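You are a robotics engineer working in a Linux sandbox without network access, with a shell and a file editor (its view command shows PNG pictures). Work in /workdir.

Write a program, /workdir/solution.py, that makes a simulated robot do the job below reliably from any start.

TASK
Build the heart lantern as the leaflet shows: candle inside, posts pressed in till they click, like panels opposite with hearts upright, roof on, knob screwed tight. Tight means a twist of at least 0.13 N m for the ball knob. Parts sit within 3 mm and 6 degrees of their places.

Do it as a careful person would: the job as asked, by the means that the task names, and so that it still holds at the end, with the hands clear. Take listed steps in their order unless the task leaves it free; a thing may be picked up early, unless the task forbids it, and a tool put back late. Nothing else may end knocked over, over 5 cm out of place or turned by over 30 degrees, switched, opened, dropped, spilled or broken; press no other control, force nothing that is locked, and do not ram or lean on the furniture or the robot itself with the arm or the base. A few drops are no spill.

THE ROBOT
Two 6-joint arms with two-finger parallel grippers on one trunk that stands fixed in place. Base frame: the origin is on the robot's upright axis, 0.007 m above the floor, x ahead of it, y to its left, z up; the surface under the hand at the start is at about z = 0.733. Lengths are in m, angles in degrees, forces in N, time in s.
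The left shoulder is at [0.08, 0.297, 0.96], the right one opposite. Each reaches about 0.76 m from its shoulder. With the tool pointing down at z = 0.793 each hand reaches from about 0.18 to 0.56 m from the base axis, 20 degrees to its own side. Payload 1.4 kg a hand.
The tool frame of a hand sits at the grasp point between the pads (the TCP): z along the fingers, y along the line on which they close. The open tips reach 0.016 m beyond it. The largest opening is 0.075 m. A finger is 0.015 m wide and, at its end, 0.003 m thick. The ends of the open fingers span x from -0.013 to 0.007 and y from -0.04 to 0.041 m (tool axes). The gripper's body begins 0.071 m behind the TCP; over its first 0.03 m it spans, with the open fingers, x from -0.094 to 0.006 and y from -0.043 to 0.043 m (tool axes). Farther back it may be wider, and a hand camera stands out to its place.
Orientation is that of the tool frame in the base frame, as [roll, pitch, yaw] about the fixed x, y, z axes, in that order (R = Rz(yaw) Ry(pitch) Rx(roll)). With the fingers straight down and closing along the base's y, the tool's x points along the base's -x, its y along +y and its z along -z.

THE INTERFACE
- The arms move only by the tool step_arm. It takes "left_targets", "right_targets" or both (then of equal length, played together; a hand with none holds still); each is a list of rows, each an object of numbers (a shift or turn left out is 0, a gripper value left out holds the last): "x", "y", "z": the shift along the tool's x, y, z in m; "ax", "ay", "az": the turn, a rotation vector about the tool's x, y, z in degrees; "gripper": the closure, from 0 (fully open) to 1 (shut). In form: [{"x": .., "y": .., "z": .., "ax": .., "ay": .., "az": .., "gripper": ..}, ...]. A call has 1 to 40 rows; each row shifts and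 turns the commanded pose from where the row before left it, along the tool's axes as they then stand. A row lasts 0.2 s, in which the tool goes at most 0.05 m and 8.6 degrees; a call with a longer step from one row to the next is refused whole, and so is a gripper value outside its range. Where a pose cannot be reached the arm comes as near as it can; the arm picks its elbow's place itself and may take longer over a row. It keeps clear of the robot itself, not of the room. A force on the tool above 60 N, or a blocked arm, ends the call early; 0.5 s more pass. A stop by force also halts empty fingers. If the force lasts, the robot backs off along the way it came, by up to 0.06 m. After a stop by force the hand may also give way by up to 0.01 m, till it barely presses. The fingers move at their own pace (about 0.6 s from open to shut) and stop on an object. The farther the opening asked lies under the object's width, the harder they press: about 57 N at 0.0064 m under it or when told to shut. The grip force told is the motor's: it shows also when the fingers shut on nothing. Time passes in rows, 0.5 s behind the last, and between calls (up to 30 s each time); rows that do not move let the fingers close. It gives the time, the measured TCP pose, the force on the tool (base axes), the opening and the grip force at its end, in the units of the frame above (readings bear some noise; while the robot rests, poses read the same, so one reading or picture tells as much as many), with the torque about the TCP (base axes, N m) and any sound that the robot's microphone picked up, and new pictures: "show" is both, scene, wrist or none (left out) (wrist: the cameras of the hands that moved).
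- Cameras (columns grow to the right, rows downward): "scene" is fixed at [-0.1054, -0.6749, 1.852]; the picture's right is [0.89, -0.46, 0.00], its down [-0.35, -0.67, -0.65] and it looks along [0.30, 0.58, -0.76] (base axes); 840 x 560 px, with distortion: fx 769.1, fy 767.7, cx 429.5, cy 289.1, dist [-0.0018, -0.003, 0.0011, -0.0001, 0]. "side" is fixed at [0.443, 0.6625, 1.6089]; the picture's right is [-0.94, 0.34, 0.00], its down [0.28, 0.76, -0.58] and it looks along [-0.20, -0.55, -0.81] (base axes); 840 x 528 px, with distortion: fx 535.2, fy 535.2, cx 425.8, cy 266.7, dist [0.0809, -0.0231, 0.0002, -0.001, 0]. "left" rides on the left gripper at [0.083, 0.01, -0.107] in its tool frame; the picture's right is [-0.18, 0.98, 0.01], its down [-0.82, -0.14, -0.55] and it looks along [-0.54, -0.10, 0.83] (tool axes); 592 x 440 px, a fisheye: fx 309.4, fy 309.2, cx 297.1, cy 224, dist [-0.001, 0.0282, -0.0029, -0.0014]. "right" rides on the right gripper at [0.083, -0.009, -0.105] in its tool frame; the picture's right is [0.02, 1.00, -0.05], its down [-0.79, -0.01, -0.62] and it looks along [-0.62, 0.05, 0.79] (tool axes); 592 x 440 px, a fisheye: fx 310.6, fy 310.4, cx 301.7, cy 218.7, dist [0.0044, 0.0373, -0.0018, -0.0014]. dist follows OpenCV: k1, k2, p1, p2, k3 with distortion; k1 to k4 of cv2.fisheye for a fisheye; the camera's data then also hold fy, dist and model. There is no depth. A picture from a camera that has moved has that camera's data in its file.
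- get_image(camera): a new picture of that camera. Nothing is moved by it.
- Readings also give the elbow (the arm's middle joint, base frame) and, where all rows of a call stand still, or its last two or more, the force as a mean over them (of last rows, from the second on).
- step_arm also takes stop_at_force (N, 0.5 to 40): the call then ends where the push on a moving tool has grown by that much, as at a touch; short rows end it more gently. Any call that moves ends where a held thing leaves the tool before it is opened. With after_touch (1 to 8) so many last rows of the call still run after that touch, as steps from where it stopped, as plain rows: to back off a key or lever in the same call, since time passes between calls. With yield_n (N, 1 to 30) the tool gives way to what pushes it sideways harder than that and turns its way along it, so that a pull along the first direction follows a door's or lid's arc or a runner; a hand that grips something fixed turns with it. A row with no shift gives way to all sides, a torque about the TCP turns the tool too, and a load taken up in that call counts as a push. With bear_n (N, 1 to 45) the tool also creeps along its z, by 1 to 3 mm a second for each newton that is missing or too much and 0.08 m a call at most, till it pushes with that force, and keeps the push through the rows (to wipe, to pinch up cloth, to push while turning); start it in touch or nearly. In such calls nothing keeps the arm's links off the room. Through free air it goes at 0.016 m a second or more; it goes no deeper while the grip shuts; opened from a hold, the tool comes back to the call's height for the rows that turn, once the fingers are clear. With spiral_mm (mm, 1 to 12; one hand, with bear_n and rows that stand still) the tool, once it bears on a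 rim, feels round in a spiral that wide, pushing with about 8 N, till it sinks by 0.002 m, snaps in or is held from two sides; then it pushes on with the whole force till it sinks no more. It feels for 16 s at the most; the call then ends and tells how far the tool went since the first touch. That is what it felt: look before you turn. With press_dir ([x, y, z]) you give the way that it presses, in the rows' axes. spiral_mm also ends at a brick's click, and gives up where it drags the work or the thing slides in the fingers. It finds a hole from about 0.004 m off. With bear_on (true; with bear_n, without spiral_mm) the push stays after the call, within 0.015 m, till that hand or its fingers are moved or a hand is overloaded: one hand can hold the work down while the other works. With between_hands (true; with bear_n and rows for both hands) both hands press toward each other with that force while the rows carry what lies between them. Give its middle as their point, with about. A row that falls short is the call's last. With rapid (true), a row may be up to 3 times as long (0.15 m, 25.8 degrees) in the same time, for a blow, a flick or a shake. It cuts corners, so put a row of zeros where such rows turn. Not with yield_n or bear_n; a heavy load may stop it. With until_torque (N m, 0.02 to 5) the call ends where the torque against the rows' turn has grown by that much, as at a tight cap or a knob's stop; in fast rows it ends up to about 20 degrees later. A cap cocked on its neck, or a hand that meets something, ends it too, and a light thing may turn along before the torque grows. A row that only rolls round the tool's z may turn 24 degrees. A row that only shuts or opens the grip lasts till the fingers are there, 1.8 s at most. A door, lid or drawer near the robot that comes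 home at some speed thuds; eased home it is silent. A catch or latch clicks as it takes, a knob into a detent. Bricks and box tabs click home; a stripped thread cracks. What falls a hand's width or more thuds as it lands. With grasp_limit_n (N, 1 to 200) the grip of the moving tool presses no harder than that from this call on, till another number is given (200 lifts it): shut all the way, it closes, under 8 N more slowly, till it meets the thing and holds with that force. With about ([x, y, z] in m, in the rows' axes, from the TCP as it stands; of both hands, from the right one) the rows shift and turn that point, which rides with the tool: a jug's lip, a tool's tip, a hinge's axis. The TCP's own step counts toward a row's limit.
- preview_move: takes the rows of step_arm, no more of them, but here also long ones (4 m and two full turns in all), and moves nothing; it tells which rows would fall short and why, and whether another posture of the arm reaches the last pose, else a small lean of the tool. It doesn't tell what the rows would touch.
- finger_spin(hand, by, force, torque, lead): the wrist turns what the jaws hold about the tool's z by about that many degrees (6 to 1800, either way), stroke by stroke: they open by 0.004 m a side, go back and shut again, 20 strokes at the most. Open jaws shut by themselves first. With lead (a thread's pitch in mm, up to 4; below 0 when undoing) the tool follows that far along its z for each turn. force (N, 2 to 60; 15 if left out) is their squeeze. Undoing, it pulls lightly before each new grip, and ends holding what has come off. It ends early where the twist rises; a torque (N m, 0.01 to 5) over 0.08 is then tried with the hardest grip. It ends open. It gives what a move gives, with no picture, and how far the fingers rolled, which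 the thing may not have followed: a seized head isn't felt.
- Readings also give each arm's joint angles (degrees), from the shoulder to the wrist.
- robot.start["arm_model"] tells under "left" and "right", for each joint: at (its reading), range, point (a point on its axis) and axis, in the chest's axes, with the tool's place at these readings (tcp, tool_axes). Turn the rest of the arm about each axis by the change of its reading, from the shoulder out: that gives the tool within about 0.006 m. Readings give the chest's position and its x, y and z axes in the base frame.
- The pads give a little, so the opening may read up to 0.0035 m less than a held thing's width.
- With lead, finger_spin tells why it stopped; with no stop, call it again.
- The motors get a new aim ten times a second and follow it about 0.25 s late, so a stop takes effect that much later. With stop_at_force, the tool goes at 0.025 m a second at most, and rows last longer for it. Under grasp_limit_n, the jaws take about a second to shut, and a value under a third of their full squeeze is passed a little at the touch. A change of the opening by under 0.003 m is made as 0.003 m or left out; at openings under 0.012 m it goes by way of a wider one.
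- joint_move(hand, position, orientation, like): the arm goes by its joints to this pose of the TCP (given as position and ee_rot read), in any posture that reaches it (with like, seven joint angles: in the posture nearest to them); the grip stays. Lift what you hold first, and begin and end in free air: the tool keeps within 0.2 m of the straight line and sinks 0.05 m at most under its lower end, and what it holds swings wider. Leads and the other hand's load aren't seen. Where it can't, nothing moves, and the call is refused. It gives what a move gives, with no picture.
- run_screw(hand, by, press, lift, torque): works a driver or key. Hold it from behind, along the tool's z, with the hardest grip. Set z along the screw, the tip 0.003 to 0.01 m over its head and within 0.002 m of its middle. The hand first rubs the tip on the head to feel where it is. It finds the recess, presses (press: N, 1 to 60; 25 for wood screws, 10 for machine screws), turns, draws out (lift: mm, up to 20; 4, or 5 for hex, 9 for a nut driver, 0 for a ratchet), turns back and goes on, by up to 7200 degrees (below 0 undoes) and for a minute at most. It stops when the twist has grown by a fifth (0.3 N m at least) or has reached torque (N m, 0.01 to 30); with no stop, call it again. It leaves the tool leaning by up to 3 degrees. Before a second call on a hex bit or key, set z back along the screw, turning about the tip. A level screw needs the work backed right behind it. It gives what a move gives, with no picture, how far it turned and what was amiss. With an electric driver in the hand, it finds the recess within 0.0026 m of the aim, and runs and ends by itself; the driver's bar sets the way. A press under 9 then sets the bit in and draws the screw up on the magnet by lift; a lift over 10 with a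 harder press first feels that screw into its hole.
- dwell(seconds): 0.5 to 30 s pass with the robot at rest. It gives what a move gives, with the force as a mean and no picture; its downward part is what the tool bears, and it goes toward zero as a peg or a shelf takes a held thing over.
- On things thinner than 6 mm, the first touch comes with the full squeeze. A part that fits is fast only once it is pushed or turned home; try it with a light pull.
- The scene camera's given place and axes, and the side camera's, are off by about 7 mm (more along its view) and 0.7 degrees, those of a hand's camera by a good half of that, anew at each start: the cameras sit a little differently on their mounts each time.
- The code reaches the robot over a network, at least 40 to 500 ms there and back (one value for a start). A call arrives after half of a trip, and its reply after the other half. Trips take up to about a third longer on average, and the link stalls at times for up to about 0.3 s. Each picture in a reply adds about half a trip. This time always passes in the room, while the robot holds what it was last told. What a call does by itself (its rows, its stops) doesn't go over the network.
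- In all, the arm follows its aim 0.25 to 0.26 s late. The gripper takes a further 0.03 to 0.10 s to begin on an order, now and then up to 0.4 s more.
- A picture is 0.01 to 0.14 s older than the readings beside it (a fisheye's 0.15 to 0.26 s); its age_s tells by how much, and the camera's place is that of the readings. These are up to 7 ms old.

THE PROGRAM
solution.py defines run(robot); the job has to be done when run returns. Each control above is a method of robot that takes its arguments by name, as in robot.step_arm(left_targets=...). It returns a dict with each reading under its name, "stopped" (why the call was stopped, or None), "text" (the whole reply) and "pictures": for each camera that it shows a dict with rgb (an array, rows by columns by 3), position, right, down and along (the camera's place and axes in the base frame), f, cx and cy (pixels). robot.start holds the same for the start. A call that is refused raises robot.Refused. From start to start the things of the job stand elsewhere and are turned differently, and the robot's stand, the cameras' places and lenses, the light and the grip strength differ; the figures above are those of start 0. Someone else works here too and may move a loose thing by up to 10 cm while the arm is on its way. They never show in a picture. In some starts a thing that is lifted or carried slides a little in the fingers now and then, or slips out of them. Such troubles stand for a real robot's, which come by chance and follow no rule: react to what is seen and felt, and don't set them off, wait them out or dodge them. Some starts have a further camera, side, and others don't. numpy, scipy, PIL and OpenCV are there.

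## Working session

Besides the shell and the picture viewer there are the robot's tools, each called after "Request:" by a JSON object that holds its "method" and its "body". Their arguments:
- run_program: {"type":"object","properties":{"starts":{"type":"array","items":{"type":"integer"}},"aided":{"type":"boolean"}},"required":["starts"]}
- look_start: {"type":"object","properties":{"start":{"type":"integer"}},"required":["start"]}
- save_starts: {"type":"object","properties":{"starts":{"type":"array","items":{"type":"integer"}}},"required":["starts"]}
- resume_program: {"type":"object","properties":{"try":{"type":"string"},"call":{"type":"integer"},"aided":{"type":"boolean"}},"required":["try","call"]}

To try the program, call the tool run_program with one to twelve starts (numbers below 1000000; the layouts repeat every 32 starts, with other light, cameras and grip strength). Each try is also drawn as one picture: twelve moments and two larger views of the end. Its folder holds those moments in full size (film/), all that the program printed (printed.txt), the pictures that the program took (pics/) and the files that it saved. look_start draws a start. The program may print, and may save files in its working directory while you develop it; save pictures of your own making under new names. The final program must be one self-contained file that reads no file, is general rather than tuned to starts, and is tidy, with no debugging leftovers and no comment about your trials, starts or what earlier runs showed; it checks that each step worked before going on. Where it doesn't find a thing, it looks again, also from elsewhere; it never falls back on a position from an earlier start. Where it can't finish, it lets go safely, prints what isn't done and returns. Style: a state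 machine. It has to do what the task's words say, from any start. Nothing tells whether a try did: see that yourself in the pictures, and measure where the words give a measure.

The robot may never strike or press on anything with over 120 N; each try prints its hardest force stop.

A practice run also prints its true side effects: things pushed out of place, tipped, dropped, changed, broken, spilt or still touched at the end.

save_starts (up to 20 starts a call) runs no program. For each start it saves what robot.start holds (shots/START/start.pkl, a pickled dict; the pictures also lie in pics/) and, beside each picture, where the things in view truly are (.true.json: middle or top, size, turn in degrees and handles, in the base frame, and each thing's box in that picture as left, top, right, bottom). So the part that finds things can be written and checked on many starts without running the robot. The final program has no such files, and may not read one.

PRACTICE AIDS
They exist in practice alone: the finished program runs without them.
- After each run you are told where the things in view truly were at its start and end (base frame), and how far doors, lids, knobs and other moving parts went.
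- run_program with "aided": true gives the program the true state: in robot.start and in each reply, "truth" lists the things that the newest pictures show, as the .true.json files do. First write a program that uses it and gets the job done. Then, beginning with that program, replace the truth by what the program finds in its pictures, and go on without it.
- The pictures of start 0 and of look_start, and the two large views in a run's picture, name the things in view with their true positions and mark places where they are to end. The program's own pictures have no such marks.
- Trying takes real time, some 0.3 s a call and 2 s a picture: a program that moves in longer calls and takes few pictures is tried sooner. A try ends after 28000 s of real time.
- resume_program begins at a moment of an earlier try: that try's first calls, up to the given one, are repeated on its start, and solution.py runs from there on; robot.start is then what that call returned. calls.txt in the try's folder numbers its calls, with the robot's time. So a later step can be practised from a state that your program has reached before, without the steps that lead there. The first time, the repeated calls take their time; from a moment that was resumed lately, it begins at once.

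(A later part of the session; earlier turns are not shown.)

```bash
cd /workdir && cat src/65_plan.py src/70_job.py
```

```text
# ---------------------------------------------------------------- planning

ORDER = ((CANDLE,), (POST,), PANELS, (ROOF,), (KNOB,))
HOVER = 0.025
WALL_TOP = BASE_TOP - TENON + POST_TOP
HOPELESS = -10.0  # the merit of a step that cannot be made; an easy one has about 0
DETOUR = 1.2  # the merit that setting a thing down on the way has to gain


class Handling:
    """How a kind of part is held and where it goes, in mm.

    grip: the height on the part at which the pads hold it; pad: the x and z of that point in tool
    axes; width: what the fingers close on; slack: how much wider they open; hover: how far over its
    grasp the hand is clear of the part; clear: the lift that frees it from where it stands;
    tilts: how far the hand may lean on it, back and forward; seat: its first place in the base;
    count: its places, each a quarter turn on; depth: how far it slides into them; foot: the half
    size of what enters first.
    """

    def __init__(self, grip, pad, width, slack, hover, clear, tilts, seat=(0, 0, 0), count=1, depth=0, foot=(0, 0)):
        self.grip, self.pad, self.width, self.slack, self.hover, self.clear = grip, pad, width, slack, hover, clear
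        self.seat, self.count, self.depth, self.foot = seat, count, depth, foot
        self.tilts = np.arange(tilts[0], tilts[1] + 1, 5.0)

    def opening(self, scale):
        return min((self.width * scale + self.slack) * MM, FULL_GAP)


HANDLING = {
    BASE: Handling(RING_TOP - 1.5, (0.5, 13), 2 * RING_RADIUS, 20, 35, 20, (-15, 35), foot=(BASE_HALF, BASE_HALF)),
    CANDLE: Handling(42, (-3, 3), 44, 22, 68, 25, (-180, 175), (0, 0, BASE_TOP + 1), 1, 6, (16, 16)),
    POST: Handling(118, (-1, 0), 20, 18, 45, 30, (-120, 120), (SOCKET_SPAN, SOCKET_SPAN, BASE_TOP - TENON), 4, TENON, (6, 6)),
    PINK_PANEL: Handling(106, (0, 0), 4, 16, 42, 40, (-60, 60), (0, SOCKET_SPAN, BASE_TOP), 4, WALL_TOP - BASE_TOP, (44, 2)),
    ROOF: Handling(54, (-2, 6), 36, 22, 45, 25, (-20, 45), (0, 0, WALL_TOP - SKIRT), 1, SKIRT, (66, 66)),
    KNOB: Handling(KNOB_MIDDLE, (-2.5, 7.5), 30, 18, 42, 25, (-180, 175), (0, 0, WALL_TOP - SKIRT + THREAD_TOP), 1,
                   STUD_TOP - THREAD_TOP, (8, 8)),
}
HANDLING[GREY_PANEL] = HANDLING[PINK_PANEL]


def like_turns(shape):
    """The turns about a part's axis that leave it looking the same."""
    return turned(Z, np.arange(0, 360, shape.period or 15))


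class Place:
    """Where a part is to go: a numbered seat (its pose counts from the base), or a spot on the table."""

    def __init__(self, frame, depth=0.0, seat=None):
        self.frame, self.depth, self.seat = frame, depth, seat


class Step:
    """One part's way to a place; grasp is the tool's pose on the part."""

    def __init__(self, world, part, arm, grasp, place, merit):
        handling = HANDLING[part.shape]
        self.world, self.part, self.arm, self.grasp, self.place, self.merit = world, part, arm, grasp, place, merit
        self.width, self.opening = handling.width * world.scale * MM, handling.opening(world.scale)
        self.hover, self.clear = handling.hover * MM, handling.clear * MM
        self.corners = grid((1, -1), (1, -1), (0,)) * (*handling.foot, 0) * world.scale * MM

    def goal(self, height=0.0):
        """The part's pose when it is this high over its place."""
        return raised(self.world.locate(self.place), height)

    def tool(self, height=0.0):
        """The tool's pose that takes the held part there."""
        return self.goal(height) @ inverse(self.part.pose)


class Planner:
    """Chooses arms, grasps and places that can be reached with room to spare."""

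    def __init__(self, world, mover):
        self.world, self.mover = world, mover

    def grasps(self, shape):
        """The tool's poses on a part, by turn and tilt."""
        handling = HANDLING[shape]
        x, z = handling.pad
        return (like_turns(shape)[:, None] @ pose(Z * handling.grip * self.world.scale * MM)
                @ pointing(0, handling.tilts) @ pose((-x * MM, 0, -z * MM)))

    def ease(self, part, frame, rise=0.0, boxes=()):
        """By arm, turn and tilt: how easily a hand holds the part at this pose, and gets clear above it."""
        world, handling = self.world, HANDLING[part.shape]
        grasps = self.grasps(part.shape)
        tools = (frame @ grasps).reshape(-1, 4, 4)
        boxes = self.mover.obstacles(but=[part]) + list(boxes)
        eases = np.full((2, len(tools)), HOPELESS)
        for ease, arm in zip(eases, world.arms):
            balls = arm.hand_balls(handling.opening(world.scale))
            balls = balls[balls[:, 2] < (handling.pad[1] - 8) * MM] if part.shape in (BASE, KNOB) else balls
            alive = np.flatnonzero((lean(tools) > 115) & (arm.solve(tools)[1] > -12))
            ease[alive] = 0
            for height in (max(handling.hover * MM, rise + HOVER), 0):
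                if len(alive):
                    lifted = raised(tools[alive], height)
                    angles, margins = arm.solve(world.reading_for(arm, lifted, rounds=1))
                    room, within = np.zeros(len(alive)), margins > 2
                    room[within] = self.mover.room(arm, angles[within], balls, boxes, lifted[within])
                    here = -np.maximum(1 - margins / 12, 0) ** 2 - 2 * np.maximum(1 - room / 0.012, 0) ** 2
                    ease[alive] = np.minimum(ease[alive], np.where(room > MM, here, HOPELESS))
                    alive = alive[room > MM]
        return eases.reshape(2, *grasps.shape[:2])

    def place_ease(self, part, place, boxes=()):
        ease = self.ease(part, self.world.locate(place), place.depth, boxes)
        if part.shape is KNOB and place.seat is not None:
            strokes = np.minimum.accumulate([np.roll(ease, count, 1) for count in range(10)])
            return strokes[4] + 0.1 * strokes.mean(0)
        return ease

    def step(self, part, pick, place, ease):
        """The best step for a part, given how easily it is picked and how easily it is placed."""
        tilts = HANDLING[part.shape].tilts
        merits = pick.max(1) + ease.max(1) - np.minimum(((tilts - 15) / 60) ** 2, 1)
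        side, tilt = np.unravel_index(merits.argmax(), merits.shape)
        first, second = pick[side, :, tilt].argmax(), ease[side, :, tilt].argmax()
        place = Place(place.frame @ like_turns(part.shape)[second - first], place.depth, place.seat)
        return Step(self.world, part, self.world.arms[side], self.grasps(part.shape)[first, tilt], place,
                    max(merits.max(), HOPELESS))

    def seats(self, shape):
        handling, size = HANDLING[shape], self.world.scale * MM
        return [Place(turned(Z, 90 * seat) @ pose(np.multiply(handling.seat, size)), handling.depth * size, seat)
                for seat in range(handling.count)]

    def free_seats(self, parts):
        return [place for place in self.seats(parts[0].shape) if all(part.seat != place.seat for part in parts)]

    def schemes(self, parts, picks, crowded=False):
        """Each way to share out the free seats among the loose parts, like parts opposite, as a list of steps.

        If crowded, each seat is rated as if it were the last one to be filled.
        """
        world, places, steps = self.world, self.free_seats(parts), {}
        loose = [part for part in parts if part.seat is None]
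        for place in places:
            boxes = [box for other in places if crowded and other is not place
                     for box in world.part_boxes(loose[0], world.locate(other))]
            ease = self.place_ease(loose[0], place, boxes)
            steps.update({(part, place.seat): self.step(part, picks[part], place, ease) for part in loose})
        for seats in itertools.permutations(place.seat for place in places):
            shapes = {part.seat: part.shape for part in parts} | {seat: part.shape for part, seat in zip(loose, seats)}
            if all(shapes[seat] is shapes[(seat + 2) % len(parts)] for seat in seats):
                yield [steps[pair] for pair in zip(loose, seats)]

    def free_spots(self, part, radius, count):
        """Spots on the board near the robot, some way apart, where a part of this radius has room."""
        world = self.world
        spots = TABLE + Z * world.level
        inside = world.board.half[:2] - np.abs(carry(world.board.inward, spots)[:, :2])
        spots = spots[(inside.min(1) > radius) & (spots[:, 0] > 0.2 + radius)]
        room = np.min([box.distance(spots * (1, 1, 0) + Z * box.frame[2, 3]) for other in world.known() if other is not part
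                       for box in world.part_boxes(other, world.place(other))[:1]], 0) - radius
        spots, room = spots[room > 0.025], room[room > 0.025]
        chosen = []
        for spot in spots[np.argsort(length(spots[:, :2] - (0.3, 0.05)) - 2 * np.minimum(room, 0.07))]:
            if len(chosen) < count and all(length(spot - other) > 0.06 for other in chosen):
                chosen.append(spot)
        return chosen

    def prospects(self, picks):
        """The summed merit of all steps, with the base where it is now taken to be."""
        total = 0
        for shapes in ORDER:
            parts = self.world.kind(*shapes)
            merit = max(sum(step.merit for step in scheme) for scheme in self.schemes(parts, picks))
            if len(parts) == 1 and merit < -DETOUR:
                merit = max(merit, self.place_ease(parts[0], self.seats(shapes[0])[0]).max() - DETOUR)
            total += merit
        return total

    def base_step(self):
        """A step that takes the empty base to where it is much easier to build on, or None."""
        world, base = self.world, self.world.base
        picks = {part: self.ease(part, part.pose) for part in world.parts if part.shape in HANDLING}
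        stand, best, best_merit = base.pose, None, self.prospects(picks) + 2 * DETOUR
        say('PROSPECTS', round(best_merit - 2 * DETOUR, 1))
        for spot in self.free_spots(base, 1.2 * BASE_HALF * world.scale * MM, 5):
            for yaw in (0, 22.5, 45, 67.5):
                place = Place(pose(spot) @ turned(Z, yaw))
                if best_merit < -DETOUR:
                    step = self.step(base, picks[base], place, self.place_ease(base, place))
                    base.pose = place.frame
                    merit = 3 * step.merit + self.prospects(picks)
                    base.pose = stand
                    if merit > best_merit:
                        best, best_merit = step, merit
        say('   best', round(best_merit, 1))
        return best

    def resting_places(self, part):
        """Where a part can be set down to be taken anew."""
        world, size = self.world, self.world.scale * MM
        if part.shape in (POST, *PANELS):
            rack, = world.kind(POST_RACK if part.shape is POST else PANEL_RACK)
            if rack.pose is None:
                return []
            pitch, floor, depth = (60, 9, TENON) if part.shape is POST else (55, 8, 20)
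            frames = rack.pose @ pose(grid(np.arange(-1.5, 2) * pitch, (0,), (floor,)) * size) @ turned(Z, 90)
            others = [other for other in world.known() if other not in (part, rack)]
            return [Place(frame, depth * size) for frame in frames
                    if all(length((frame - world.place(other))[:3, 3]) > 0.02 for other in others)]
        radius = 0.095 if part.shape is ROOF else 0.035
        return [Place(pose(spot) @ turned(Z, yaw)) for spot in self.free_spots(part, radius, 8)
                for yaw in range(0, part.shape.period or 1, 30)]

    def next_step(self, parts):
        """The easiest next step for parts of one kind, such that the others can follow."""
        picks = {part: self.ease(part, part.pose) for part in parts if part.seat is None}
        options = []
        for now, last in zip(self.schemes(parts, picks), self.schemes(parts, picks, crowded=len(picks) > 1)):
            total = sum(step.merit for step in now + last)
            options += [(total + step.merit - late.merit + HOPELESS * (step.merit == HOPELESS), step)
                        for step, late in zip(now, last)]
        best = max(options, key=lambda option: option[0])[1]
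        part, best_merit = best.part, best.merit + DETOUR
        if best_merit < 0:
            final = self.place_ease(part, best.place)
            for place in self.resting_places(part):
                ease = self.place_ease(part, place)
                step = self.step(part, picks[part], place, ease)
                merit = step.merit + self.step(part, ease, place, final).merit
                if merit > best_merit:
                    best, best_merit = step, merit
        if best.merit == HOPELESS:
            raise Setback(f"no arm can bring the {part.shape.name} to its place")
        say('PLAN', part.shape.name, best.arm.name, 'seat', best.place.seat, 'tilt', round(180 - lean(best.grasp)), round(best.merit, 2))
        return best
# ---------------------------------------------------------------- the job

# Where the left hand surveys the table from (the right one mirrors it): x, y, z, heading, tilt, roll.
LOOKOUTS = ((0.26, 0.30, 1.00, 0, 4, 0), (0.33, 0.42, 0.99, -40, 22, 15), (0.46, 0.30, 0.99, -15, 22, -25),
            (0.44, 0.16, 0.98, -60, 20, 35), (0.36, 0.03, 1.00, -35, 18, -30), (0.24, 0.06, 0.98, 10, 8, -35),
            (0.27, 0.17, 1.03, -35, 12, 0), (0.27, 0.30, 1.00, -40, 28, 0))


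class Job:
    def __init__(self, robot):
        self.arms = [Arm(name, robot.start) for name in ("left", "right")]
        self.world = World(self.arms)
        self.mover = Mover(robot, self.world)
        self.planner = Planner(self.world, self.mover)
        self.step = None

    def tour(self):
        moments = []
        for arm in self.arms:
            for x, y, z, yaw, tilt, roll in LOOKOUTS:
                self.mover.travel(arm, pose((x, y * arm.side, z)) @ pointing(yaw * arm.side, tilt)
                                  @ turned(Z, roll * arm.side))
                moments.append(self.mover.snapshot(arm))
            self.mover.rest(arm)
        return moments

    def digest(self, moments):
        world = self.world
        for arm in self.arms:
            calibrate_camera(arm, [moment.pictures[0] for moment in moments if moment.pictures[0].arm is arm])
        world.calibrate(moments)
        world.find_board(moments)
        near = TABLE[world.board.distance(TABLE + Z * world.level) < 0.04]
        for part in world.parts[1:]:
            world.find(part, moments, near) or world.find(part, moments)
        world.fit(moments, (6, 5, 4, 3, 2, 2))
        world.level = world.base.pose[2, 3]

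    def look(self, *parts):
        """Looks with both hand cameras; the given parts have to be about where they are thought to be."""
        watched = {}
        for part in parts:
            if part.holder in self.arms:
                watched[part] = spread((1, 0.1, 1), (0.1, 1, 0.1), -part.pose[:3, 3])
            elif part is self.world.base:
                watched[part] = spread((1.5, 1.5, 0.1), (0.01, 0.01, 1))
            else:
                watched[part] = spread((1, 1, 0.5), (0.5, 0.5, 1.5))
        missing = self.world.update(self.mover.snapshot(*self.arms), watched)
        if missing:
            raise Setback(f"the {missing[0].shape.name} is not where it was")

    # -- states: each returns the next one

    def survey(self):
        self.digest(self.tour())
        return self.choose

    def choose(self):
        for shapes in ORDER:
            parts = [part for part in self.world.parts if part.shape in shapes]
            if any(part.holder is None for part in parts):
                self.step = self.planner.next_step(parts)
                return self.reach
        return None

    def reach(self):
        step, mover = self.step, self.mover
        mover.grip(step.arm, step.opening)
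        mover.travel(step.arm, raised(step.part.pose @ step.grasp, step.hover))
        self.look(step.part)
        return self.take

    def take(self):
        step, mover, world = self.step, self.mover, self.world
        arm, part = step.arm, step.part
        mover.approach(arm, raised(part.pose @ step.grasp, step.hover), 2 * MM)
        mover.approach(arm, part.pose @ step.grasp, 1.2 * MM)
        self.look(part)
        slip = offset(pose(), inverse(world.hand(arm)) @ part.pose @ step.grasp)
        mover.grip(arm, 0)
        say('   gap', arm.gap, step.width, 'slip', mmdeg(slip), ROBOT.last[arm.name+'_finger_force'])
        if not -5 * MM < arm.gap - step.width < 3 * MM:
            raise Setback(f"the fingers did not close on the {part.shape.name}")
        held = nudged(pose(), slip * (1, 0, 1, 0, 1, 0)) @ inverse(step.grasp)
        world.put(part, held, spread((1, 0.4, 1), (0.4, 1, 0.5), -held[:3, 3]), arm)
        mover.lift(arm, step.clear, 0.004)
        self.look(part)
        return self.line_up

    def line_up(self):
        step, mover, world = self.step, self.mover, self.world
        arm, part = step.arm, step.part
        entry, watcher = raised(world.base.pose @ step.seat, step.depth), mover.other(arm)
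        tools = raised(entry @ inverse(part.pose), np.array([HOVER, -step.depth, 0]))
        mover.travel(arm, tools[0])
        mover.travel(watcher, mover.vantage(watcher, carry(entry, step.corners), arm.solve(tools)[0]))
        self.look(part, world.base)
        tool = raised(world.base.pose @ step.seat @ inverse(part.pose), step.depth + 8 * MM)
        mover.approach(arm, tool, 1.5 * MM, part.pose[:3, 3])
        self.look(part, world.base)
        return self.insert

    def insert(self):
        return None


def run(robot):
    job = Job(robot)
    state = job.survey
    while state:
        state = state()
```

```bash
cd /workdir && cat src/30_shapes.py src/40_vision.py
```

```text
# ---------------------------------------------------------------- shapes

SIDES = ((X, Y), (Y, -X), (-X, -Y), (-Y, X))
# The kit's measures in mm; each kit is some percent larger or smaller as a whole.
BASE_HALF, BASE_TOP, RING_RADIUS, RING_TOP, SOCKET_SPAN = 68, 24, 27, 31, 50
TENON, POST_TOP, PANEL_TOP, KNOB_MIDDLE = 12, 132, 117, 12.65
SKIRT, ROOF_TOP, THREAD_TOP, STUD_TOP = 10, 61.5, 67.8, 72


def compass(count):
    return turned(Z, np.arange(count) * 360 / count)[:, :3, 0]


class Shape:
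    """What a kind of part looks like, in mm about the middle of its foot.

    edges: rows of point, direction, the normals of two faces, radius and straightness;
        with a radius, the edge is the outline of a cylinder (straight) or a ball about the point.
    patches: for each colour, rows of point and normal.
    core: points that show a colour however the part is turned.
    """

    def __init__(self, name, period, pad=0):
        self.name, self.period, self.pad = name, period, pad
        self.edges, self.patches, self.core, self.solids = np.zeros((0, 14)), {}, [], []

    def edge(self, point, direction, face, other_face, radius=0, straight=0):
        self.edges = np.vstack([self.edges, np.r_[point, direction, face, other_face, radius, straight]])

    def line(self, start, end, face, other_face, count):
        for point in np.linspace(start, end, count + 2)[1:-1]:
            self.edge(point, unit(end - start), face, other_face)

    def circle(self, radius, z, face, count, rim=False):
        for out in compass(count):
            self.edge(out * radius + Z * z, np.cross(Z, out), face, out if rim else face)

    def block(self, half_x, half_y, low, high, counts, middle=(0, 0, 0)):
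        half = np.array([half_x, half_y, 0])
        for (out, along), count in zip(SIDES, counts[1::-1] * 2):
            first, second = middle + (out - along) * half, middle + (out + along) * half
            self.line(first + Z * high, second + Z * high, Z, out, count)
            self.line(first + Z * low, second + Z * low, -Z, out, count // 2)
            self.line(second + Z * low, second + Z * high, out, along, counts[2])
        self.solids.append((middle - half + Z * low, middle + half + Z * high))

    def patch(self, colour, points, normals):
        rows = np.hstack(np.broadcast_arrays(np.atleast_2d(points), normals))
        self.patches[colour] = np.vstack([self.patches.get(colour, np.zeros((0, 6))), rows])


def base_shape():
    shape = Shape("base", 90)
    shape.block(BASE_HALF, BASE_HALF, 0, BASE_TOP, (22, 22, 3))
    for out, along in SIDES:
        socket = (out + along) * SOCKET_SPAN + Z * BASE_TOP
        for u, v in SIDES:
            shape.line(socket + (u - v) * 6.5, socket + (u + v) * 6.5, Z, Z, 2)
        shape.patch("wood", [out * 63 + along * k + Z * BASE_TOP for k in (-30, 0, 30, 63)], Z)
    shape.circle(RING_RADIUS - 3, RING_TOP, Z, 24)
    shape.circle(RING_RADIUS, RING_TOP, Z, 24)
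    shape.patch("brass", compass(8) * (RING_RADIUS - 1.5) + Z * RING_TOP, Z)
    shape.core = [("wood", out * 56 + Z * BASE_TOP) for out in compass(8)] + [("wood", Z * BASE_TOP)]
    return shape


def candle_shape():
    shape = Shape("candle", 0, pad=6)
    shape.circle(22, 56.2, Z, 36, rim=True)
    shape.circle(22, 0, -Z, 36, rim=True)
    for z, way in grid(np.linspace(6, 50, 10), (1, -1)):
        shape.edge(Z * z, Z * way, Z, Z, 22, 1)
    shape.patch("cream", compass(8) * 17 + Z * 56, Z)
    for z in (14, 42):
        shape.patch("cream", compass(8) * 22 + Z * z, compass(8))
    shape.core = [("cream", Z * z) for z in (10, 25)] + [("cream", out * 15 + Z * 48) for out in compass(4)]
    shape.solids = [((-15.5, -15.5, 1), (15.5, 15.5, 55)), ((-3, -3, 55), (3, 3, 78))]
    return shape


def post_shape():
    shape = Shape("post", 90)
    low, top = Z * TENON, Z * POST_TOP
    for out, along in SIDES:
        shape.line((out + along) * 10 + low, (out + along) * 10 + top, out, along, 14)
        shape.line(out * 4.8 - along * 3 + top, out * 4.8 + along * 3 + top, Z, Z, 1)
        for way in (along, -along):
            lip, corner = out * 10 + way * 3, (out + way) * 10
            shape.line(lip + low, lip + top, out, out, 7)
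            shape.line(lip + top, corner + top, Z, out, 2)
            shape.line(lip + low, corner + low, -Z, out, 2)
            shape.line(lip + top, lip - out * 5.2 + top, Z, Z, 1)
            shape.patch("wood", [out * 10 + way * 6 + Z * z for z in (20, 75, 127)], out)
        shape.patch("wood", (out + along) * 6 + top, Z)
    shape.core = [("wood", Z * z) for z in (25, 60, 95, 125)]
    shape.solids = [((-10, -10, TENON), (10, 10, POST_TOP)), ((-6, -6, 0), (6, 6, TENON))]
    return shape


def panel_shape(colour, hearts):
    """hearts: the x and z of each cut-out's tip, and its half width."""
    shape = Shape(colour + " panel", 180)
    shape.block(44, 2, 0, PANEL_TOP, (18, 1, 14))
    for face in (Y, -Y):
        for x, z, half in hearts:
            t = np.outer(np.linspace(0.8, 2.3, half // 4), (1, -1)).reshape(-1, 1) + (0, 0.01)
            height = 17 + 13 * np.cos(t) - 5 * np.cos(2 * t) - 2 * np.cos(3 * t) - np.cos(4 * t)
            curve = np.stack([x + half * np.sin(t) ** 3, 0 * t, z + half * height / 16], -1) + face * 2
            for point, further in curve:
                shape.edge(point, unit(further - point), face, face)
        shape.patch(colour, np.r_[grid((-36, -12, 12, 36), (0,), (110,)), grid((-36, 36), (0,), (28, 62)),
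                                  grid((-24, 0, 24), (0,), (100,))] + face * 2, face)
    shape.patch("wood", grid((-36, -18, 0, 18, 36), (0,), (PANEL_TOP,)), Z)
    shape.core = [("edge", Z * PANEL_TOP), (colour, Z * 106)]
    return shape


def roof_shape():
    shape = Shape("roof", 90)
    shape.block(70.8, 70.8, SKIRT, 15, (22, 22, 0))
    shape.block(18, 18, 39.7, ROOF_TOP, (6, 6, 3))
    for out, along in SIDES:
        slope = unit(out + 2 * Z)
        shape.line((out - along) * 66, (out + along) * 66, -Z, out, 10)
        shape.line((out - along) * 65 + Z * 15, (out + along) * 65 + Z * 15, slope, slope, 14)
        shape.patch("slate", [out * 52 + along * k + Z * 22 for k in (-40, 0, 40)], slope)
        shape.patch("wood", [out * 68 + along * k + Z * 15 for k in (-35, 35)], Z)
        shape.patch("wood", (out + along) * 11 + Z * ROOF_TOP, Z)
        shape.core += [("slate", out * 48 + Z * 24), ("wood", out * 11 + Z * 58)]
    shape.solids += [((-half, -half, 15), (half, half, 15 + (65 - half) * 0.52)) for half in (30, 42, 54)]
    shape.solids += [((-66, -66, 0), (66, 66, SKIRT)), ((-1.7, -1.7, ROOF_TOP), (1.7, 1.7, STUD_TOP))]
    for z, way in grid((64, 67, 70), (1, -1)):
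        shape.edge(Z * z, Z * way, Z, Z, 2.5, 1)
    return shape


def knob_shape():
    shape = Shape("knob", 0, pad=6)
    ways = unit(np.delete(grid(*[(-1, 0, 1)] * 3), 13, 0))
    for way in ways:
        shape.edge(Z * KNOB_MIDDLE, way, Z, Z, 15)
    shape.patch("red", ways * 12 + Z * KNOB_MIDDLE, ways)
    shape.core = [("red", Z * 9)]
    shape.solids = [((-8, -8, 5), (8, 8, 21))]
    return shape


def post_rack_shape():
    shape = Shape("post rack", 180)
    shape.block(115, 30, 0, 21, (26, 8, 2))
    shape.patch("pine", grid((-108, -60, 0, 60, 108), (-22, 22), (21,)), Z)
    shape.core = [("pine", out * 14 + Z * 21) for out in compass(4)]
    return shape


def panel_rack_shape():
    shape = Shape("panel rack", 180)
    shape.block(100, 55, 0, 8, (20, 12, 0))
    for slot, side in grid((-82.5, -27.5, 27.5, 82.5), (-8, 8)):
        for out in (X, -X):
            rib = X * (slot + side) + out * 5 + Z * 28
            shape.line(rib - Y * 55, rib + Y * 55, Z, out, 5)
        shape.patch("pine", grid((slot + side,), (-50, 50), (28,)), Z)
        shape.solids.append(((slot + side - 5, -55, 8), (slot + side + 5, 55, 28)))
    shape.core = [("pine", out * 50 + Z * 15) for out in compass(8)]
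    return shape


def finger_shape():
    """The outline of the wide open fingers as their own camera sees it, in tool axes."""
    shape = Shape("fingers", 0)
    far = np.c_[(-9.9, -13.4, -17.9, -21.9, -25.8, -29.6, -33.5, -37.4, -41.3), np.zeros(9),
                (11, 7, 2, -4, -10, -16, -22, -28, -34)]
    back = np.c_[np.full(13, 6), (3.1, 3.8, 4.7, 5.5, 6.4, 7.4, 9.7, 12.2, 14.7, 17.2, 19.7, 22.1, 23.2),
                 (12, 8, 3, -2, -7, -12, -18, -24, -30, -36, -42, -48, -54)]
    for outline, side in itertools.product((far, back), (1, -1)):
        points = (outline + Y * FULL_GAP / MM / 2) * (1, side, 1)
        for point, direction in zip(points, unit(np.gradient(points, axis=0))):
            shape.edge(point, direction, X, X)
    return shape


BASE, CANDLE, POST, ROOF, KNOB = base_shape(), candle_shape(), post_shape(), roof_shape(), knob_shape()
PINK_PANEL = panel_shape("pink", [(-18, 69, 14), (18, 69, 14), (0, 28.5, 14)])
GREY_PANEL = panel_shape("grey", [(0, 30.5, 28)])
PANELS = (PINK_PANEL, GREY_PANEL)
POST_RACK, PANEL_RACK, FINGERS = post_rack_shape(), panel_rack_shape(), finger_shape()
# ---------------------------------------------------------------- seeing

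# Colours: log(red / green) and log(blue / green) after white balance, their spreads,
# and the least log brightness against the picture's usual one.
COLOURS = {"board": (-0.095, 0.09, 0.045, 0.04, -0.8), "wood": (0.31, -0.27, 0.11, 0.17, -3),
           "pine": (0.12, -0.22, 0.06, 0.09, -0.8), "cream": (0.02, -0.125, 0.07, 0.07, -0.4),
           "pink": (0.55, 0.17, 0.14, 0.12, -3), "grey": (0.07, -0.025, 0.08, 0.05, -0.9),
           "slate": (0, 0.045, 0.04, 0.04, -0.5), "red": (1.35, 0.2, 0.33, 0.4, -3),
           "brass": (0.23, -0.56, 0.1, 0.17, -0.6)}
WIDEST_VIEW = 58 * DEG
COARSE = 4


class Lens:
    """A hand camera's fisheye."""

    def __init__(self, camera):
        self.focal = np.float32([camera["f"], camera["fy"]])
        self.centre = np.float32([camera["cx"], camera["cy"]])
        self.bend = np.float32([*camera["dist"][::-1], 1])
        self.white = np.zeros(2)
        self.size = np.array(camera["rgb"].shape[1::-1])
        columns, rows = (np.arange(0, count, COARSE) + (COARSE - 1) / 2 for count in self.size)
        flat = (np.stack(np.meshgrid(columns, rows), -1) - self.centre) / self.focal
        angle = length(flat)
        for _ in range(8):
            angle = length(flat) / np.polyval(self.bend, angle ** 2)
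        self.coarse_rays = np.dstack([unit(flat) * np.sin(angle)[..., None], np.cos(angle)])

    def pixels(self, points):
        """Where points given in the camera's axes appear."""
        radius = np.hypot(points[..., 0], points[..., 1]) + 1e-9
        angle = np.arctan2(radius, points[..., 2])
        gain = angle * np.polyval(self.bend, np.minimum(angle ** 2, 2.5)) / radius
        return points[..., :2] * gain[..., None] * self.focal + self.centre

    def shows(self, points, pixels):
        column, row = pixels[..., 0], pixels[..., 1]
        return ((column > 4) & (column < self.size[0] - 5) & (row > 4) & (row < self.size[1] - 5)
                & (points[..., 2] > np.cos(WIDEST_VIEW) * length(points)))


class Picture:
    """A hand camera's picture. The World sets where it was taken from and what blocks its view."""

    def __init__(self, arm, rgb):
        self.arm, self.lens, self.rgb = arm, arm.lens, rgb
        self.camera = arm.mount
        self.depth = np.full(self.lens.coarse_rays.shape[:2], np.inf)
        soft = cv2.GaussianBlur(rgb.astype(np.float32), (0, 0), 1.1)
        dx, dy = cv2.Sobel(soft, -1, 1, 0) / 8, cv2.Sobel(soft, -1, 0, 1) / 8
        xx, yy, xy = (cv2.GaussianBlur(np.einsum("...i,...i", *pair), (0, 0), 0.8)
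                      for pair in ((dx, dx), (dy, dy), (dx, dy)))
        noise = 4 + 4 * np.median(xx + yy)
        self.grain = (np.dstack([yy - xx, -2 * xy]) / (xx + yy + noise)[..., None] * 127).astype(np.int8)
        red, green, blue = cv2.split(np.log(soft + 4))
        self.tint = np.float16(np.dstack([red - green, blue - green, green - np.percentile(green[::4, ::4], 70)]))

    def block(self, boxes):
        """Notes how far the camera sees in each direction before it meets one of the boxes."""
        eye, rays = self.camera[:3, 3], rotate(self.camera, self.lens.coarse_rays.reshape(-1, 3))
        depth = np.full(len(rays), np.inf)
        for box in boxes:
            toward = box.frame[:3, 3] - eye
            clear = toward @ toward - box.half @ box.half
            near = np.flatnonzero(rays @ toward > (np.sqrt(clear) if clear > 0 else -np.inf))
            depth[near] = np.minimum(depth[near], box.depth(eye, rays[near]))
        self.depth = depth.reshape(self.depth.shape)

    def sample(self, image, points):
        """The image's values at points in the camera's axes, their pixels, and how well each is in sight."""
        pixels = self.lens.pixels(points)
        seen = self.lens.shows(points, pixels)
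        column, row = (((pixels[..., k] + 0.5) * seen).astype(np.intp) for k in (0, 1))
        distance = length(points)
        seen &= self.depth[row // COARSE, column // COARSE] > distance - 6 * MM
        return image[row, column].astype(np.float32), pixels, seen * np.minimum(0.3 / distance, 1) ** 2

    def colour_match(self, colour, points):
        tint, _, seen = self.sample(self.tint, points)
        tint[..., :2] -= self.lens.white
        red, blue, red_spread, blue_spread, darkest = COLOURS[colour]
        miss = (((tint[..., 0] - red) / red_spread) ** 2 + ((tint[..., 1] - blue) / blue_spread) ** 2
                + (np.minimum(tint[..., 2] - darkest, 0) / 0.15) ** 2)
        return 1 / (1 + (miss / 3) ** 2), seen

    def edge_match(self, points, directions):
        grain, pixels, seen = self.sample(self.grain, points)
        u, v = np.moveaxis(unit(self.lens.pixels(points + directions * MM) - pixels), -1, 0)
        return (grain[..., 0] * (u * u - v * v) + grain[..., 1] * 2 * u * v) / 127, seen

    def nearest_edges(self, pixels, normals, reach):
        """How far along each normal the likeliest edge lies, in pixels, and its contrast."""
        steps = np.arange(-reach - 2, reach + 2.01, 0.5)
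        across = pixels[:, None] + normals[:, None] * steps[:, None]
        along = (normals[:, ::-1] * (1, -1))[:, None]
        profile = np.mean([cv2.remap(self.rgb, (across + along * k).astype(np.float32), None, cv2.INTER_CUBIC,
                                     borderMode=cv2.BORDER_REPLICATE) for k in (-1.5, -0.5, 0.5, 1.5)], 0)
        kernel = np.array([[-0.4, -1, -0.9, 0, 0.9, 1, 0.4]]) / 4.1
        contrast, slope = (length(cv2.filter2D(values, -1, kernel, borderType=cv2.BORDER_REPLICATE))
                           for values in (profile, (profile / 100) ** 2.2))
        before, here, after = slope[:, 2:-4], slope[:, 3:-3], slope[:, 4:-2]
        steps, contrast = steps[3:-3], contrast[:, 3:-3] * ((here >= before) & (here > after))
        best = np.arange(len(pixels)), (np.sqrt(contrast) * np.exp(-(steps / reach) ** 2)).argmax(1)
        between = (before[best] - after[best]) / (before[best] - 2 * here[best] + after[best] - 1e-9) / 4
        return steps[best[1]] + np.clip(between, -1, 1), contrast[best]


def outline(edges, scale, frames):
    """Edge points and directions of a shape posed in a camera's axes, and which of them face it."""
    edges, frames = edges.astype(np.float32), frames.astype(np.float32)
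    size = np.float32(scale * MM)
    points, directions = carry(frames, edges[:, :3] * size), rotate(frames, edges[:, 3:6])
    eye = -np.einsum("...ij,...i", frames[..., :3, :3], frames[..., :3, 3])
    heights = [eye @ normals.T - (edges[:, :3] * normals).sum(1) * size for normals in (edges[:, 6:9], edges[:, 9:12])]
    facing = np.maximum(*heights) > 0.15 * length(points)
    curved = edges[:, 12] > 0
    if curved.any():
        radius, middle, axis = edges[curved, 12] * size, points[..., curved, :], directions[..., curved, :]
        sideways = np.cross(axis, middle)
        distance = np.where(edges[curved, 13] > 0, length(sideways), length(middle))
        facing[..., curved] = length(sideways) > 1.5 * radius
        widening = np.maximum(1 - (radius / (distance + 1e-9)) ** 2, 0.1) ** -0.5
        points[..., curved, :] += unit(sideways) * (radius * widening)[..., None]
    return points, directions, facing


def likeness(shape, scale, frames, pictures, thin=1):
    """For each pose, from 0 to 1: how well the pictures show the shape's edges and colours there."""
    sums = np.zeros((2, 2, len(frames)))
    for picture in pictures:
        local = (inverse(picture.camera) @ frames).astype(np.float32)
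        points, directions, facing = outline(shape.edges[::thin], scale, local)
        match, seen = picture.edge_match(points, directions)
        sums[0] += (match * seen * facing).sum(1) * thin, (seen * facing).sum(1) * thin
        for colour, patches in shape.patches.items():
            points = carry(local, np.float32(patches[:, :3] * scale * MM))
            match, seen = picture.colour_match(colour, points)
            seen *= (rotate(local, np.float32(patches[:, 3:])) * unit(points)).sum(-1) < -0.15
            sums[1] += (match * seen).sum(1), seen.sum(1)
    doubt = np.sqrt(len(pictures)) / 2
    edges, colours = sums[0, 0] / (sums[0, 1] + 4 * doubt), sums[1, 0] / (sums[1, 1] + doubt)
    return (edges + 0.25) * (colours + 0.25) / 1.25 ** 2


def search(shape, scale, seeds, steps, pictures, rounds=7):
    """The likeliest pose near the seeds and its likeness; steps is the spread of the first round."""
    frames, thin = seeds, 1 + 2 * (len(shape.edges) > 100)
    for count in range(rounds):
        best = frames[np.argsort(-likeness(shape, scale, frames, pictures, thin))[:max(24 >> count, 4)]]
        jitter = RANDOM.standard_normal((240, 6)) @ steps.T * 0.7 ** count
        frames = np.r_[best, nudged(np.resize(best, (240, 4, 4)), jitter)]
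    scores = likeness(shape, scale, frames, pictures)
    return frames[scores.argmax()], scores.max()


def evidence_at(feature, points, pictures):
    """For each point, the share of the pictures that show a colour there, or one level "edge"."""
    total = count = 0
    for picture in pictures:
        inward = inverse(picture.camera)
        local = np.float32(carry(inward, points))[:, None]
        if feature == "edge":
            match, seen = picture.edge_match(local, np.float32(rotate(inward, compass(20)[:10])))
        else:
            match, seen = picture.colour_match(feature, local)
        total, count = total + match * seen, count + seen
    return (total / (count + 0.2 * np.sqrt(len(pictures)))).max(1)


def detect(shape, scale, spots, pictures, tilt=0.0):
    """The likeliest pose of a shape that stands on one of the spots, and its likeness."""
    shares = 1
    for count, (feature, point) in enumerate(shape.core, 1):
        shares = shares * (0.3 + evidence_at(feature, spots + point * scale * MM, pictures))
        keep = np.argsort(-shares)[:200 if count == len(shape.core) else 6000]
        spots, shares = spots[keep], shares[keep]
    seeds = (pose(spots)[:, None] @ turned(Z, np.arange(0, shape.period or 1, 10))).reshape(-1, 4, 4)
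    return search(shape, scale, seeds, spread((3, 3, 2), (tilt, tilt, 4)), pictures)
```

```bash
cd /workdir && cat dev/hook.py dev/x1.py dev/x3.py build.py dev/ed.py dev/cmp.py
```

```text
# ======== development only
import pickle, os, time, io, traceback
cv2.setNumThreads(1)
np.set_printoptions(precision=2,suppress=True,linewidth=200)
_G=globals()
class _P(pickle.Pickler):
    def persistent_id(s,o):
        if isinstance(o,Rec): return 'ROBOT'
        if isinstance(o,Shape) or (isinstance(o,type) and o.__module__==Job.__module__ and _G.get(o.__name__) is o):
            return [k for k,v in _G.items() if v is o][0]
class _U(pickle.Unpickler):
    def persistent_load(s,k): return _G.get(k)
def dump(o,f):
    with open(f,'wb') as h: _P(h).dump(o)
def load(f): return _U(open(f,'rb')).load()
def say(*a):
    import re
    t=' '.join(map(str,a)); t=re.sub(r'-?0\.(?!\d)','0',re.sub(r'(?<=\S) +',' ',t).replace('[ ','[').replace(' ]',']'))
    with open('dbg.txt','a') as f: print(ROBOT.n,t,file=f)
class Rec:
    def __init__(s,robot):
        s.r=robot; s.start=robot.start; s.Refused=robot.Refused; s.n=0; s.f=open('log.pkl','wb'); s.truth=robot.start.get('truth'); s.keep('start',{},s.start)
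    def keep(s,name,k,r):
        pickle.dump((name,k,{**r,'pictures':{c:{a:b for a,b in p.items() if a!='rgb'} for c,p in r.get('pictures',{}).items()}}),s.f); s.f.flush()
    def __getattr__(s,name):
        def f(**k):
            s.n+=1
            try: r=getattr(s.r,name)(**k)
            except s.Refused as e: say('REFUSED',name,e); s.keep(name,k,{}); raise
            s.keep(name,k,r); s.last=r
            if r.get('truth'): s.truth=r['truth']
            if r['stopped']: say('STOP',r['stopped'])
            for l in r['text'].split('\n'):
                if 'sound' in l or 'heard' in l or 'microph' in l: say('SOUND',l)
            return r
        return f
def overlay(world,moment,picture,z=2):
    cam=world.hand(picture.arm,moment)@picture.arm.mount; boxes=world.blockers(moment)
    im=cv2.resize(picture.rgb[:,:,::-1],None,fx=z,fy=z,interpolation=cv2.INTER_CUBIC)
    for part in world.known():
        P,D,ok=outline(part.shape.edges,world.scale,inverse(cam)@world.place(part,moment)); uv=picture.lens.pixels(P)
        ok=ok&picture.lens.shows(P,uv)&(free_depth(boxes,cam[:3,3],rotate(cam,unit(P)))>length(P)-2*MM)
        for p in uv[ok]: cv2.circle(im,tuple((((p+.5)*z-.5)*16).astype(int)),12,(0,255,255) if part.holder else (0,255,0),-1,cv2.LINE_AA,4)
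    return im
def mmdeg(v): return np.r_[v[:3]/MM,v[3:]/DEG].round(2)
_run=run
def run(robot):
    _G['ROBOT']=Rec(robot)
    try: _G['_run'](ROBOT)
    except Exception: say(traceback.format_exc()); print(traceback.format_exc()[-600:])
_update=World.update
def _upd(self,moment,watched):
    old={p:p.pose for p in watched}
    r=_update(self,moment,watched); os.makedirs('dbg',exist_ok=True)
    if 'ROBOT' in _G:
        cv2.imwrite(f'dbg/{ROBOT.n:03d}.jpg',np.hstack([overlay(self,moment,p) for p in moment.pictures]),[1,88])
        say('  look',*[f"{p.shape.name} {np.array(p.score)} {mmdeg(offset(old[p],p.pose)).round(1)}" for p in watched],'MISSING' if r else '')
    return r
World.update=_upd
def drive(job,state):
    while state:
        job.state=state.__name__; os.makedirs('st',exist_ok=True); dump(job,f'st/{ROBOT.n:03d}_{state.__name__}.pkl'); say('STATE',state.__name__)
        state=state()
def resume(f):
    job=load(f); ROBOT.n=int(os.path.basename(f).split('_')[0]); return job
def insert(self):
    step,mover,world=self.step,self.mover,self.world; arm,part=step.arm,step.part
    def rep(t): say('   ',t,mmdeg(offset(world.base.pose@step.seat,world.place(part))).round(1),'lag',mmdeg(offset(arm.command,arm.reading)).round(1),arm.force,arm.torque,arm.gap)
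    if part.shape is STOPAT: return None
    aside=np.zeros(3); mover.text=''
    for k in range(8):
        final=world.base.pose@step.seat@inverse(part.pose); tip=part.pose[:3,3]
        mover.slide(arm,pose(aside)@raised(final,step.depth-2.5*MM),tip,LIGHT_TOUCH)
        miss=offset(raised(world.base.pose@step.seat,step.depth),world.place(part)); say('PECK',mmdeg(miss).round(1))
        if miss[2]<-2.5*MM: break
        aside-=0.4*miss[:3]*(1,1,0)
        mover.slide(arm,raised(final,step.depth+8*MM),tip)
        self.look(part,world.base)
    else: return None
    mover.slide(arm,final,tip,LIGHT_TOUCH); rep('down')
    T=arm.reading; f0=2.5
    if part.shape is POST:
        for f in (7,10,13,16,20,25,30):
            if 'snap' in mover.text: break
            mover.follow(arm,arm.pressing(T,np.linspace(f0,f,4)[1:])); f0=f
    mover.follow(arm,arm.pressing(T,np.linspace(f0,0.5,6)[1:])); rep('back')
    world.put(part,inverse(world.base.pose)@world.place(part),spread(1,1),world.base); part.seat=step.number
    mover.grip(arm,step.opening); mover.lift(arm,step.hover+.01)
    self.look(part,world.base); say('   sits',mmdeg(offset(step.seat,part.pose)))
    mover.rest(mover.other(arm)); mover.rest(arm); return self.choose
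Job.insert=insert
STOPAT=ROOF
def _run(robot):
    job=Job(robot); drive(job,job.survey)
def insert(self):
    step,mover,world=self.step,self.mover,self.world; arm,part=step.arm,step.part
    def rep(t): say('   ',t,mmdeg(offset(world.base.pose@step.seat,world.place(part))).round(1),'lag',mmdeg(offset(arm.command,arm.reading)).round(1),arm.force,arm.torque,arm.gap)
    if part.shape is STOPAT: return None
    aside=np.zeros(3); mover.text=''
    for k in range(8):
        final=world.base.pose@step.seat@inverse(part.pose); tip=part.pose[:3,3]
        mover.slide(arm,pose(aside)@raised(final,step.depth-2.5*MM),tip,LIGHT_TOUCH)
        miss=offset(raised(world.base.pose@step.seat,step.depth),world.place(part)); say('PECK',mmdeg(miss).round(1))
        if miss[2]<-2.5*MM: break
        aside-=0.4*miss[:3]*(1,1,0)
        mover.slide(arm,raised(final,step.depth+8*MM),tip)
        self.look(part,world.base)
    else: return None
    mover.slide(arm,final,tip,LIGHT_TOUCH); rep('down')
    T=arm.reading; f0=2.5
    if part.shape is POST:
        for f in (7,10,13,16,20,25,30):
            if 'snap' in mover.text: break
            mover.follow(arm,arm.pressing(T,np.linspace(f0,f,4)[1:])); f0=f
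    mover.follow(arm,arm.pressing(T,np.linspace(f0,0.5,6)[1:])); rep('back')
    world.put(part,inverse(world.base.pose)@world.place(part),spread(1,1),world.base); part.seat=step.number
    mover.grip(arm,step.opening); mover.lift(arm,step.hover+.01)
    self.look(part,world.base); say('   sits',mmdeg(offset(step.seat,part.pose)))
    mover.rest(mover.other(arm)); mover.rest(arm); return self.choose
Job.insert=insert
STOPAT=ROOF
def _run(robot):
    job=Job(robot); drive(job,job.survey)
def extra(): return [l for l in ROBOT.last['text'].split('\n') if not l.startswith(('left','right','chest','time'))]
def tr():
    r=ROBOT.get_image(camera='right'); say('TRUE',[(t['yaw'],t['tilt']) for t in r['truth'] if 'knob' in t['name'] or 'roof' in t['name']])
def _run(robot):
    job,c,final,seat,h=load('/workdir/runs/022_start26/k8.pkl'); ROBOT.n=519
    step,mover,world=job.step,job.mover,job.world; arm,part=step.arm,step.part; roof=world.parts[-4]; s=world.scale*MM
    def rep(t): say('   ',t,mmdeg(offset(world.place(part)@grasp,world.hand(arm))).round(1)[:3],'lag',(arm.angles-arm.solve(arm.command)[0]).round(1),arm.force,arm.torque,arm.gap,extra())
    grasp=pose(Z*KNOB_MIDDLE*s)@pointing(0,10)@pose((3*MM,0,-6.5*MM))
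    world.put(part,pose(roof.pose[:3,3]+Z*ROOF_TOP*s),spread(1,0),world.base)
    hits=0
    for k in range(4):
        mover.grip(arm,.05); job.look(world.base,roof,part); part.pose=pose(part.pose[:3,3]); say('knob on roof',(inverse(roof.pose)@part.pose)[:3,3]/s-Z*ROOF_TOP)
        def at(a): return world.reading_for(arm,pose(world.place(part)[:3,3])@turned(Z,a)@grasp)
        now=(heading(arm.reading)+360)%360-180; say(now)
        mover.follow(arm,at(np.linspace(now,60,26))); mover.approach(arm,pose(world.place(part)[:3,3])@turned(Z,60)@grasp,1*MM)
        mover.grip(arm,0,grasp_limit_n=LIM); rep('shut'); tr()
        for a in range(60,-120,-15):
            mover.follow(arm,[arm.pressing(at(x),1.5) for x in (a-5,a-10,a-15)]); hits+=abs(arm.torque[2])>.14
            if hits:
                mover.grip(arm,0,grasp_limit_n=200); say(ROBOT.last['left_finger_force'])
                for x in range(a-15,a-100,-4):
                    mover.follow(arm,[arm.pressing(at(x),1.5 if x>a-50 else 6)]*2); rep(x); tr()
                return
            if hits>5: break
        tr()
        if hits>5: break
    say(ROBOT.last['left_finger_force']); world.update(mover.snapshot(*job.arms),{})
LIM=20
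import glob,sys
s='\n\n'.join(open(f).read() for f in sorted(glob.glob('/workdir/src/*.py')))
open('/workdir/dev/core.py','w').write(s+"\n"+open('/workdir/dev/hook.py').read())
if sys.argv[1:]==['clean']: open('/workdir/solution.py','w').write(s)
elif sys.argv[1:]!=['core']: open('/workdir/solution.py','w').write(s+"\n"+open('/workdir/dev/hook.py').read()+''.join('\n'+open(f).read() for f in sys.argv[1:]))
import glob
def sub(old,new,count=1):
    hits=[(f,open(f).read()) for f in glob.glob('/workdir/src/*.py')]; hits=[(f,s) for f,s in hits if old in s]
    n=sum(s.count(old) for f,s in hits)
    if n==0 or (count and n!=count): print('!! matches',n,':',old[:80]); return
    for f,s in hits: open(f,'w').write(s.replace(old,new))
def span(first,last,new):
    """replaces from first up to (not including) last; last=None: to end of file"""
    hits=[(f,open(f).read()) for f in glob.glob('/workdir/src/*.py')]; hits=[(f,s) for f,s in hits if first in s]
    if len(hits)!=1 or hits[0][1].count(first)!=1: print('!! span',first[:80]); return
    f,s=hits[0]; a=s.index(first); b=s.index(last,a+len(first)) if last else len(s); open(f,'w').write(s[:a]+new+s[b:])
import sys; sys.path.insert(0,'/workdir/dev'); sys.path.insert(0,'/workdir')
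from core import *
import core
from truth import truth,start
from sheet import sheet
def tname(t): 
    n=t['name']; return n if 'rack' in n else n.split()[-1]
def tpose(t): return pose([*t['centre'][:2],(t['foot_top_z'][0]*2+t['centre'][2]-t['size'][2]/2)/3])@turned(Z,t['yaw'])
def compare(w,tr):
    out=[]
    for p in w.parts:
        n=p.shape.name; k=n if 'rack' in n else n.split()[-1]; c=[tpose(t) for t in tr if tname(t)==k]
        sc=getattr(p,'score',1)
        if p.pose is None: out.append(f'{n} {sc:.2f} MISSING'); continue
        if not c: out.append(f'{n} {sc:.2f} ?'); continue
        T=min(c,key=lambda T:length(T[:3,3]-p.pose[:3,3])); d=(p.pose[:3,3]-T[:3,3])/MM; per=p.shape.period
        if p is w.base: d0=d
        else: d=d-d0
        out.append(f"{n[:6]} {sc:.2f} ({d[0]:.0f},{d[1]:.0f},{d[2]:.0f}|{((heading(p.pose)-heading(T)+per/2)%per-per/2) if per else 0:.0f},{lean(p.pose):.1f})")
    return ' '.join(out).replace('-0,','0,').replace('-0|','0|')
def calls(d):
    f=open(d+'/log.pkl','rb'); L=[]
    while True:
        try: L.append(pickle.load(f))
        except EOFError: return L
```

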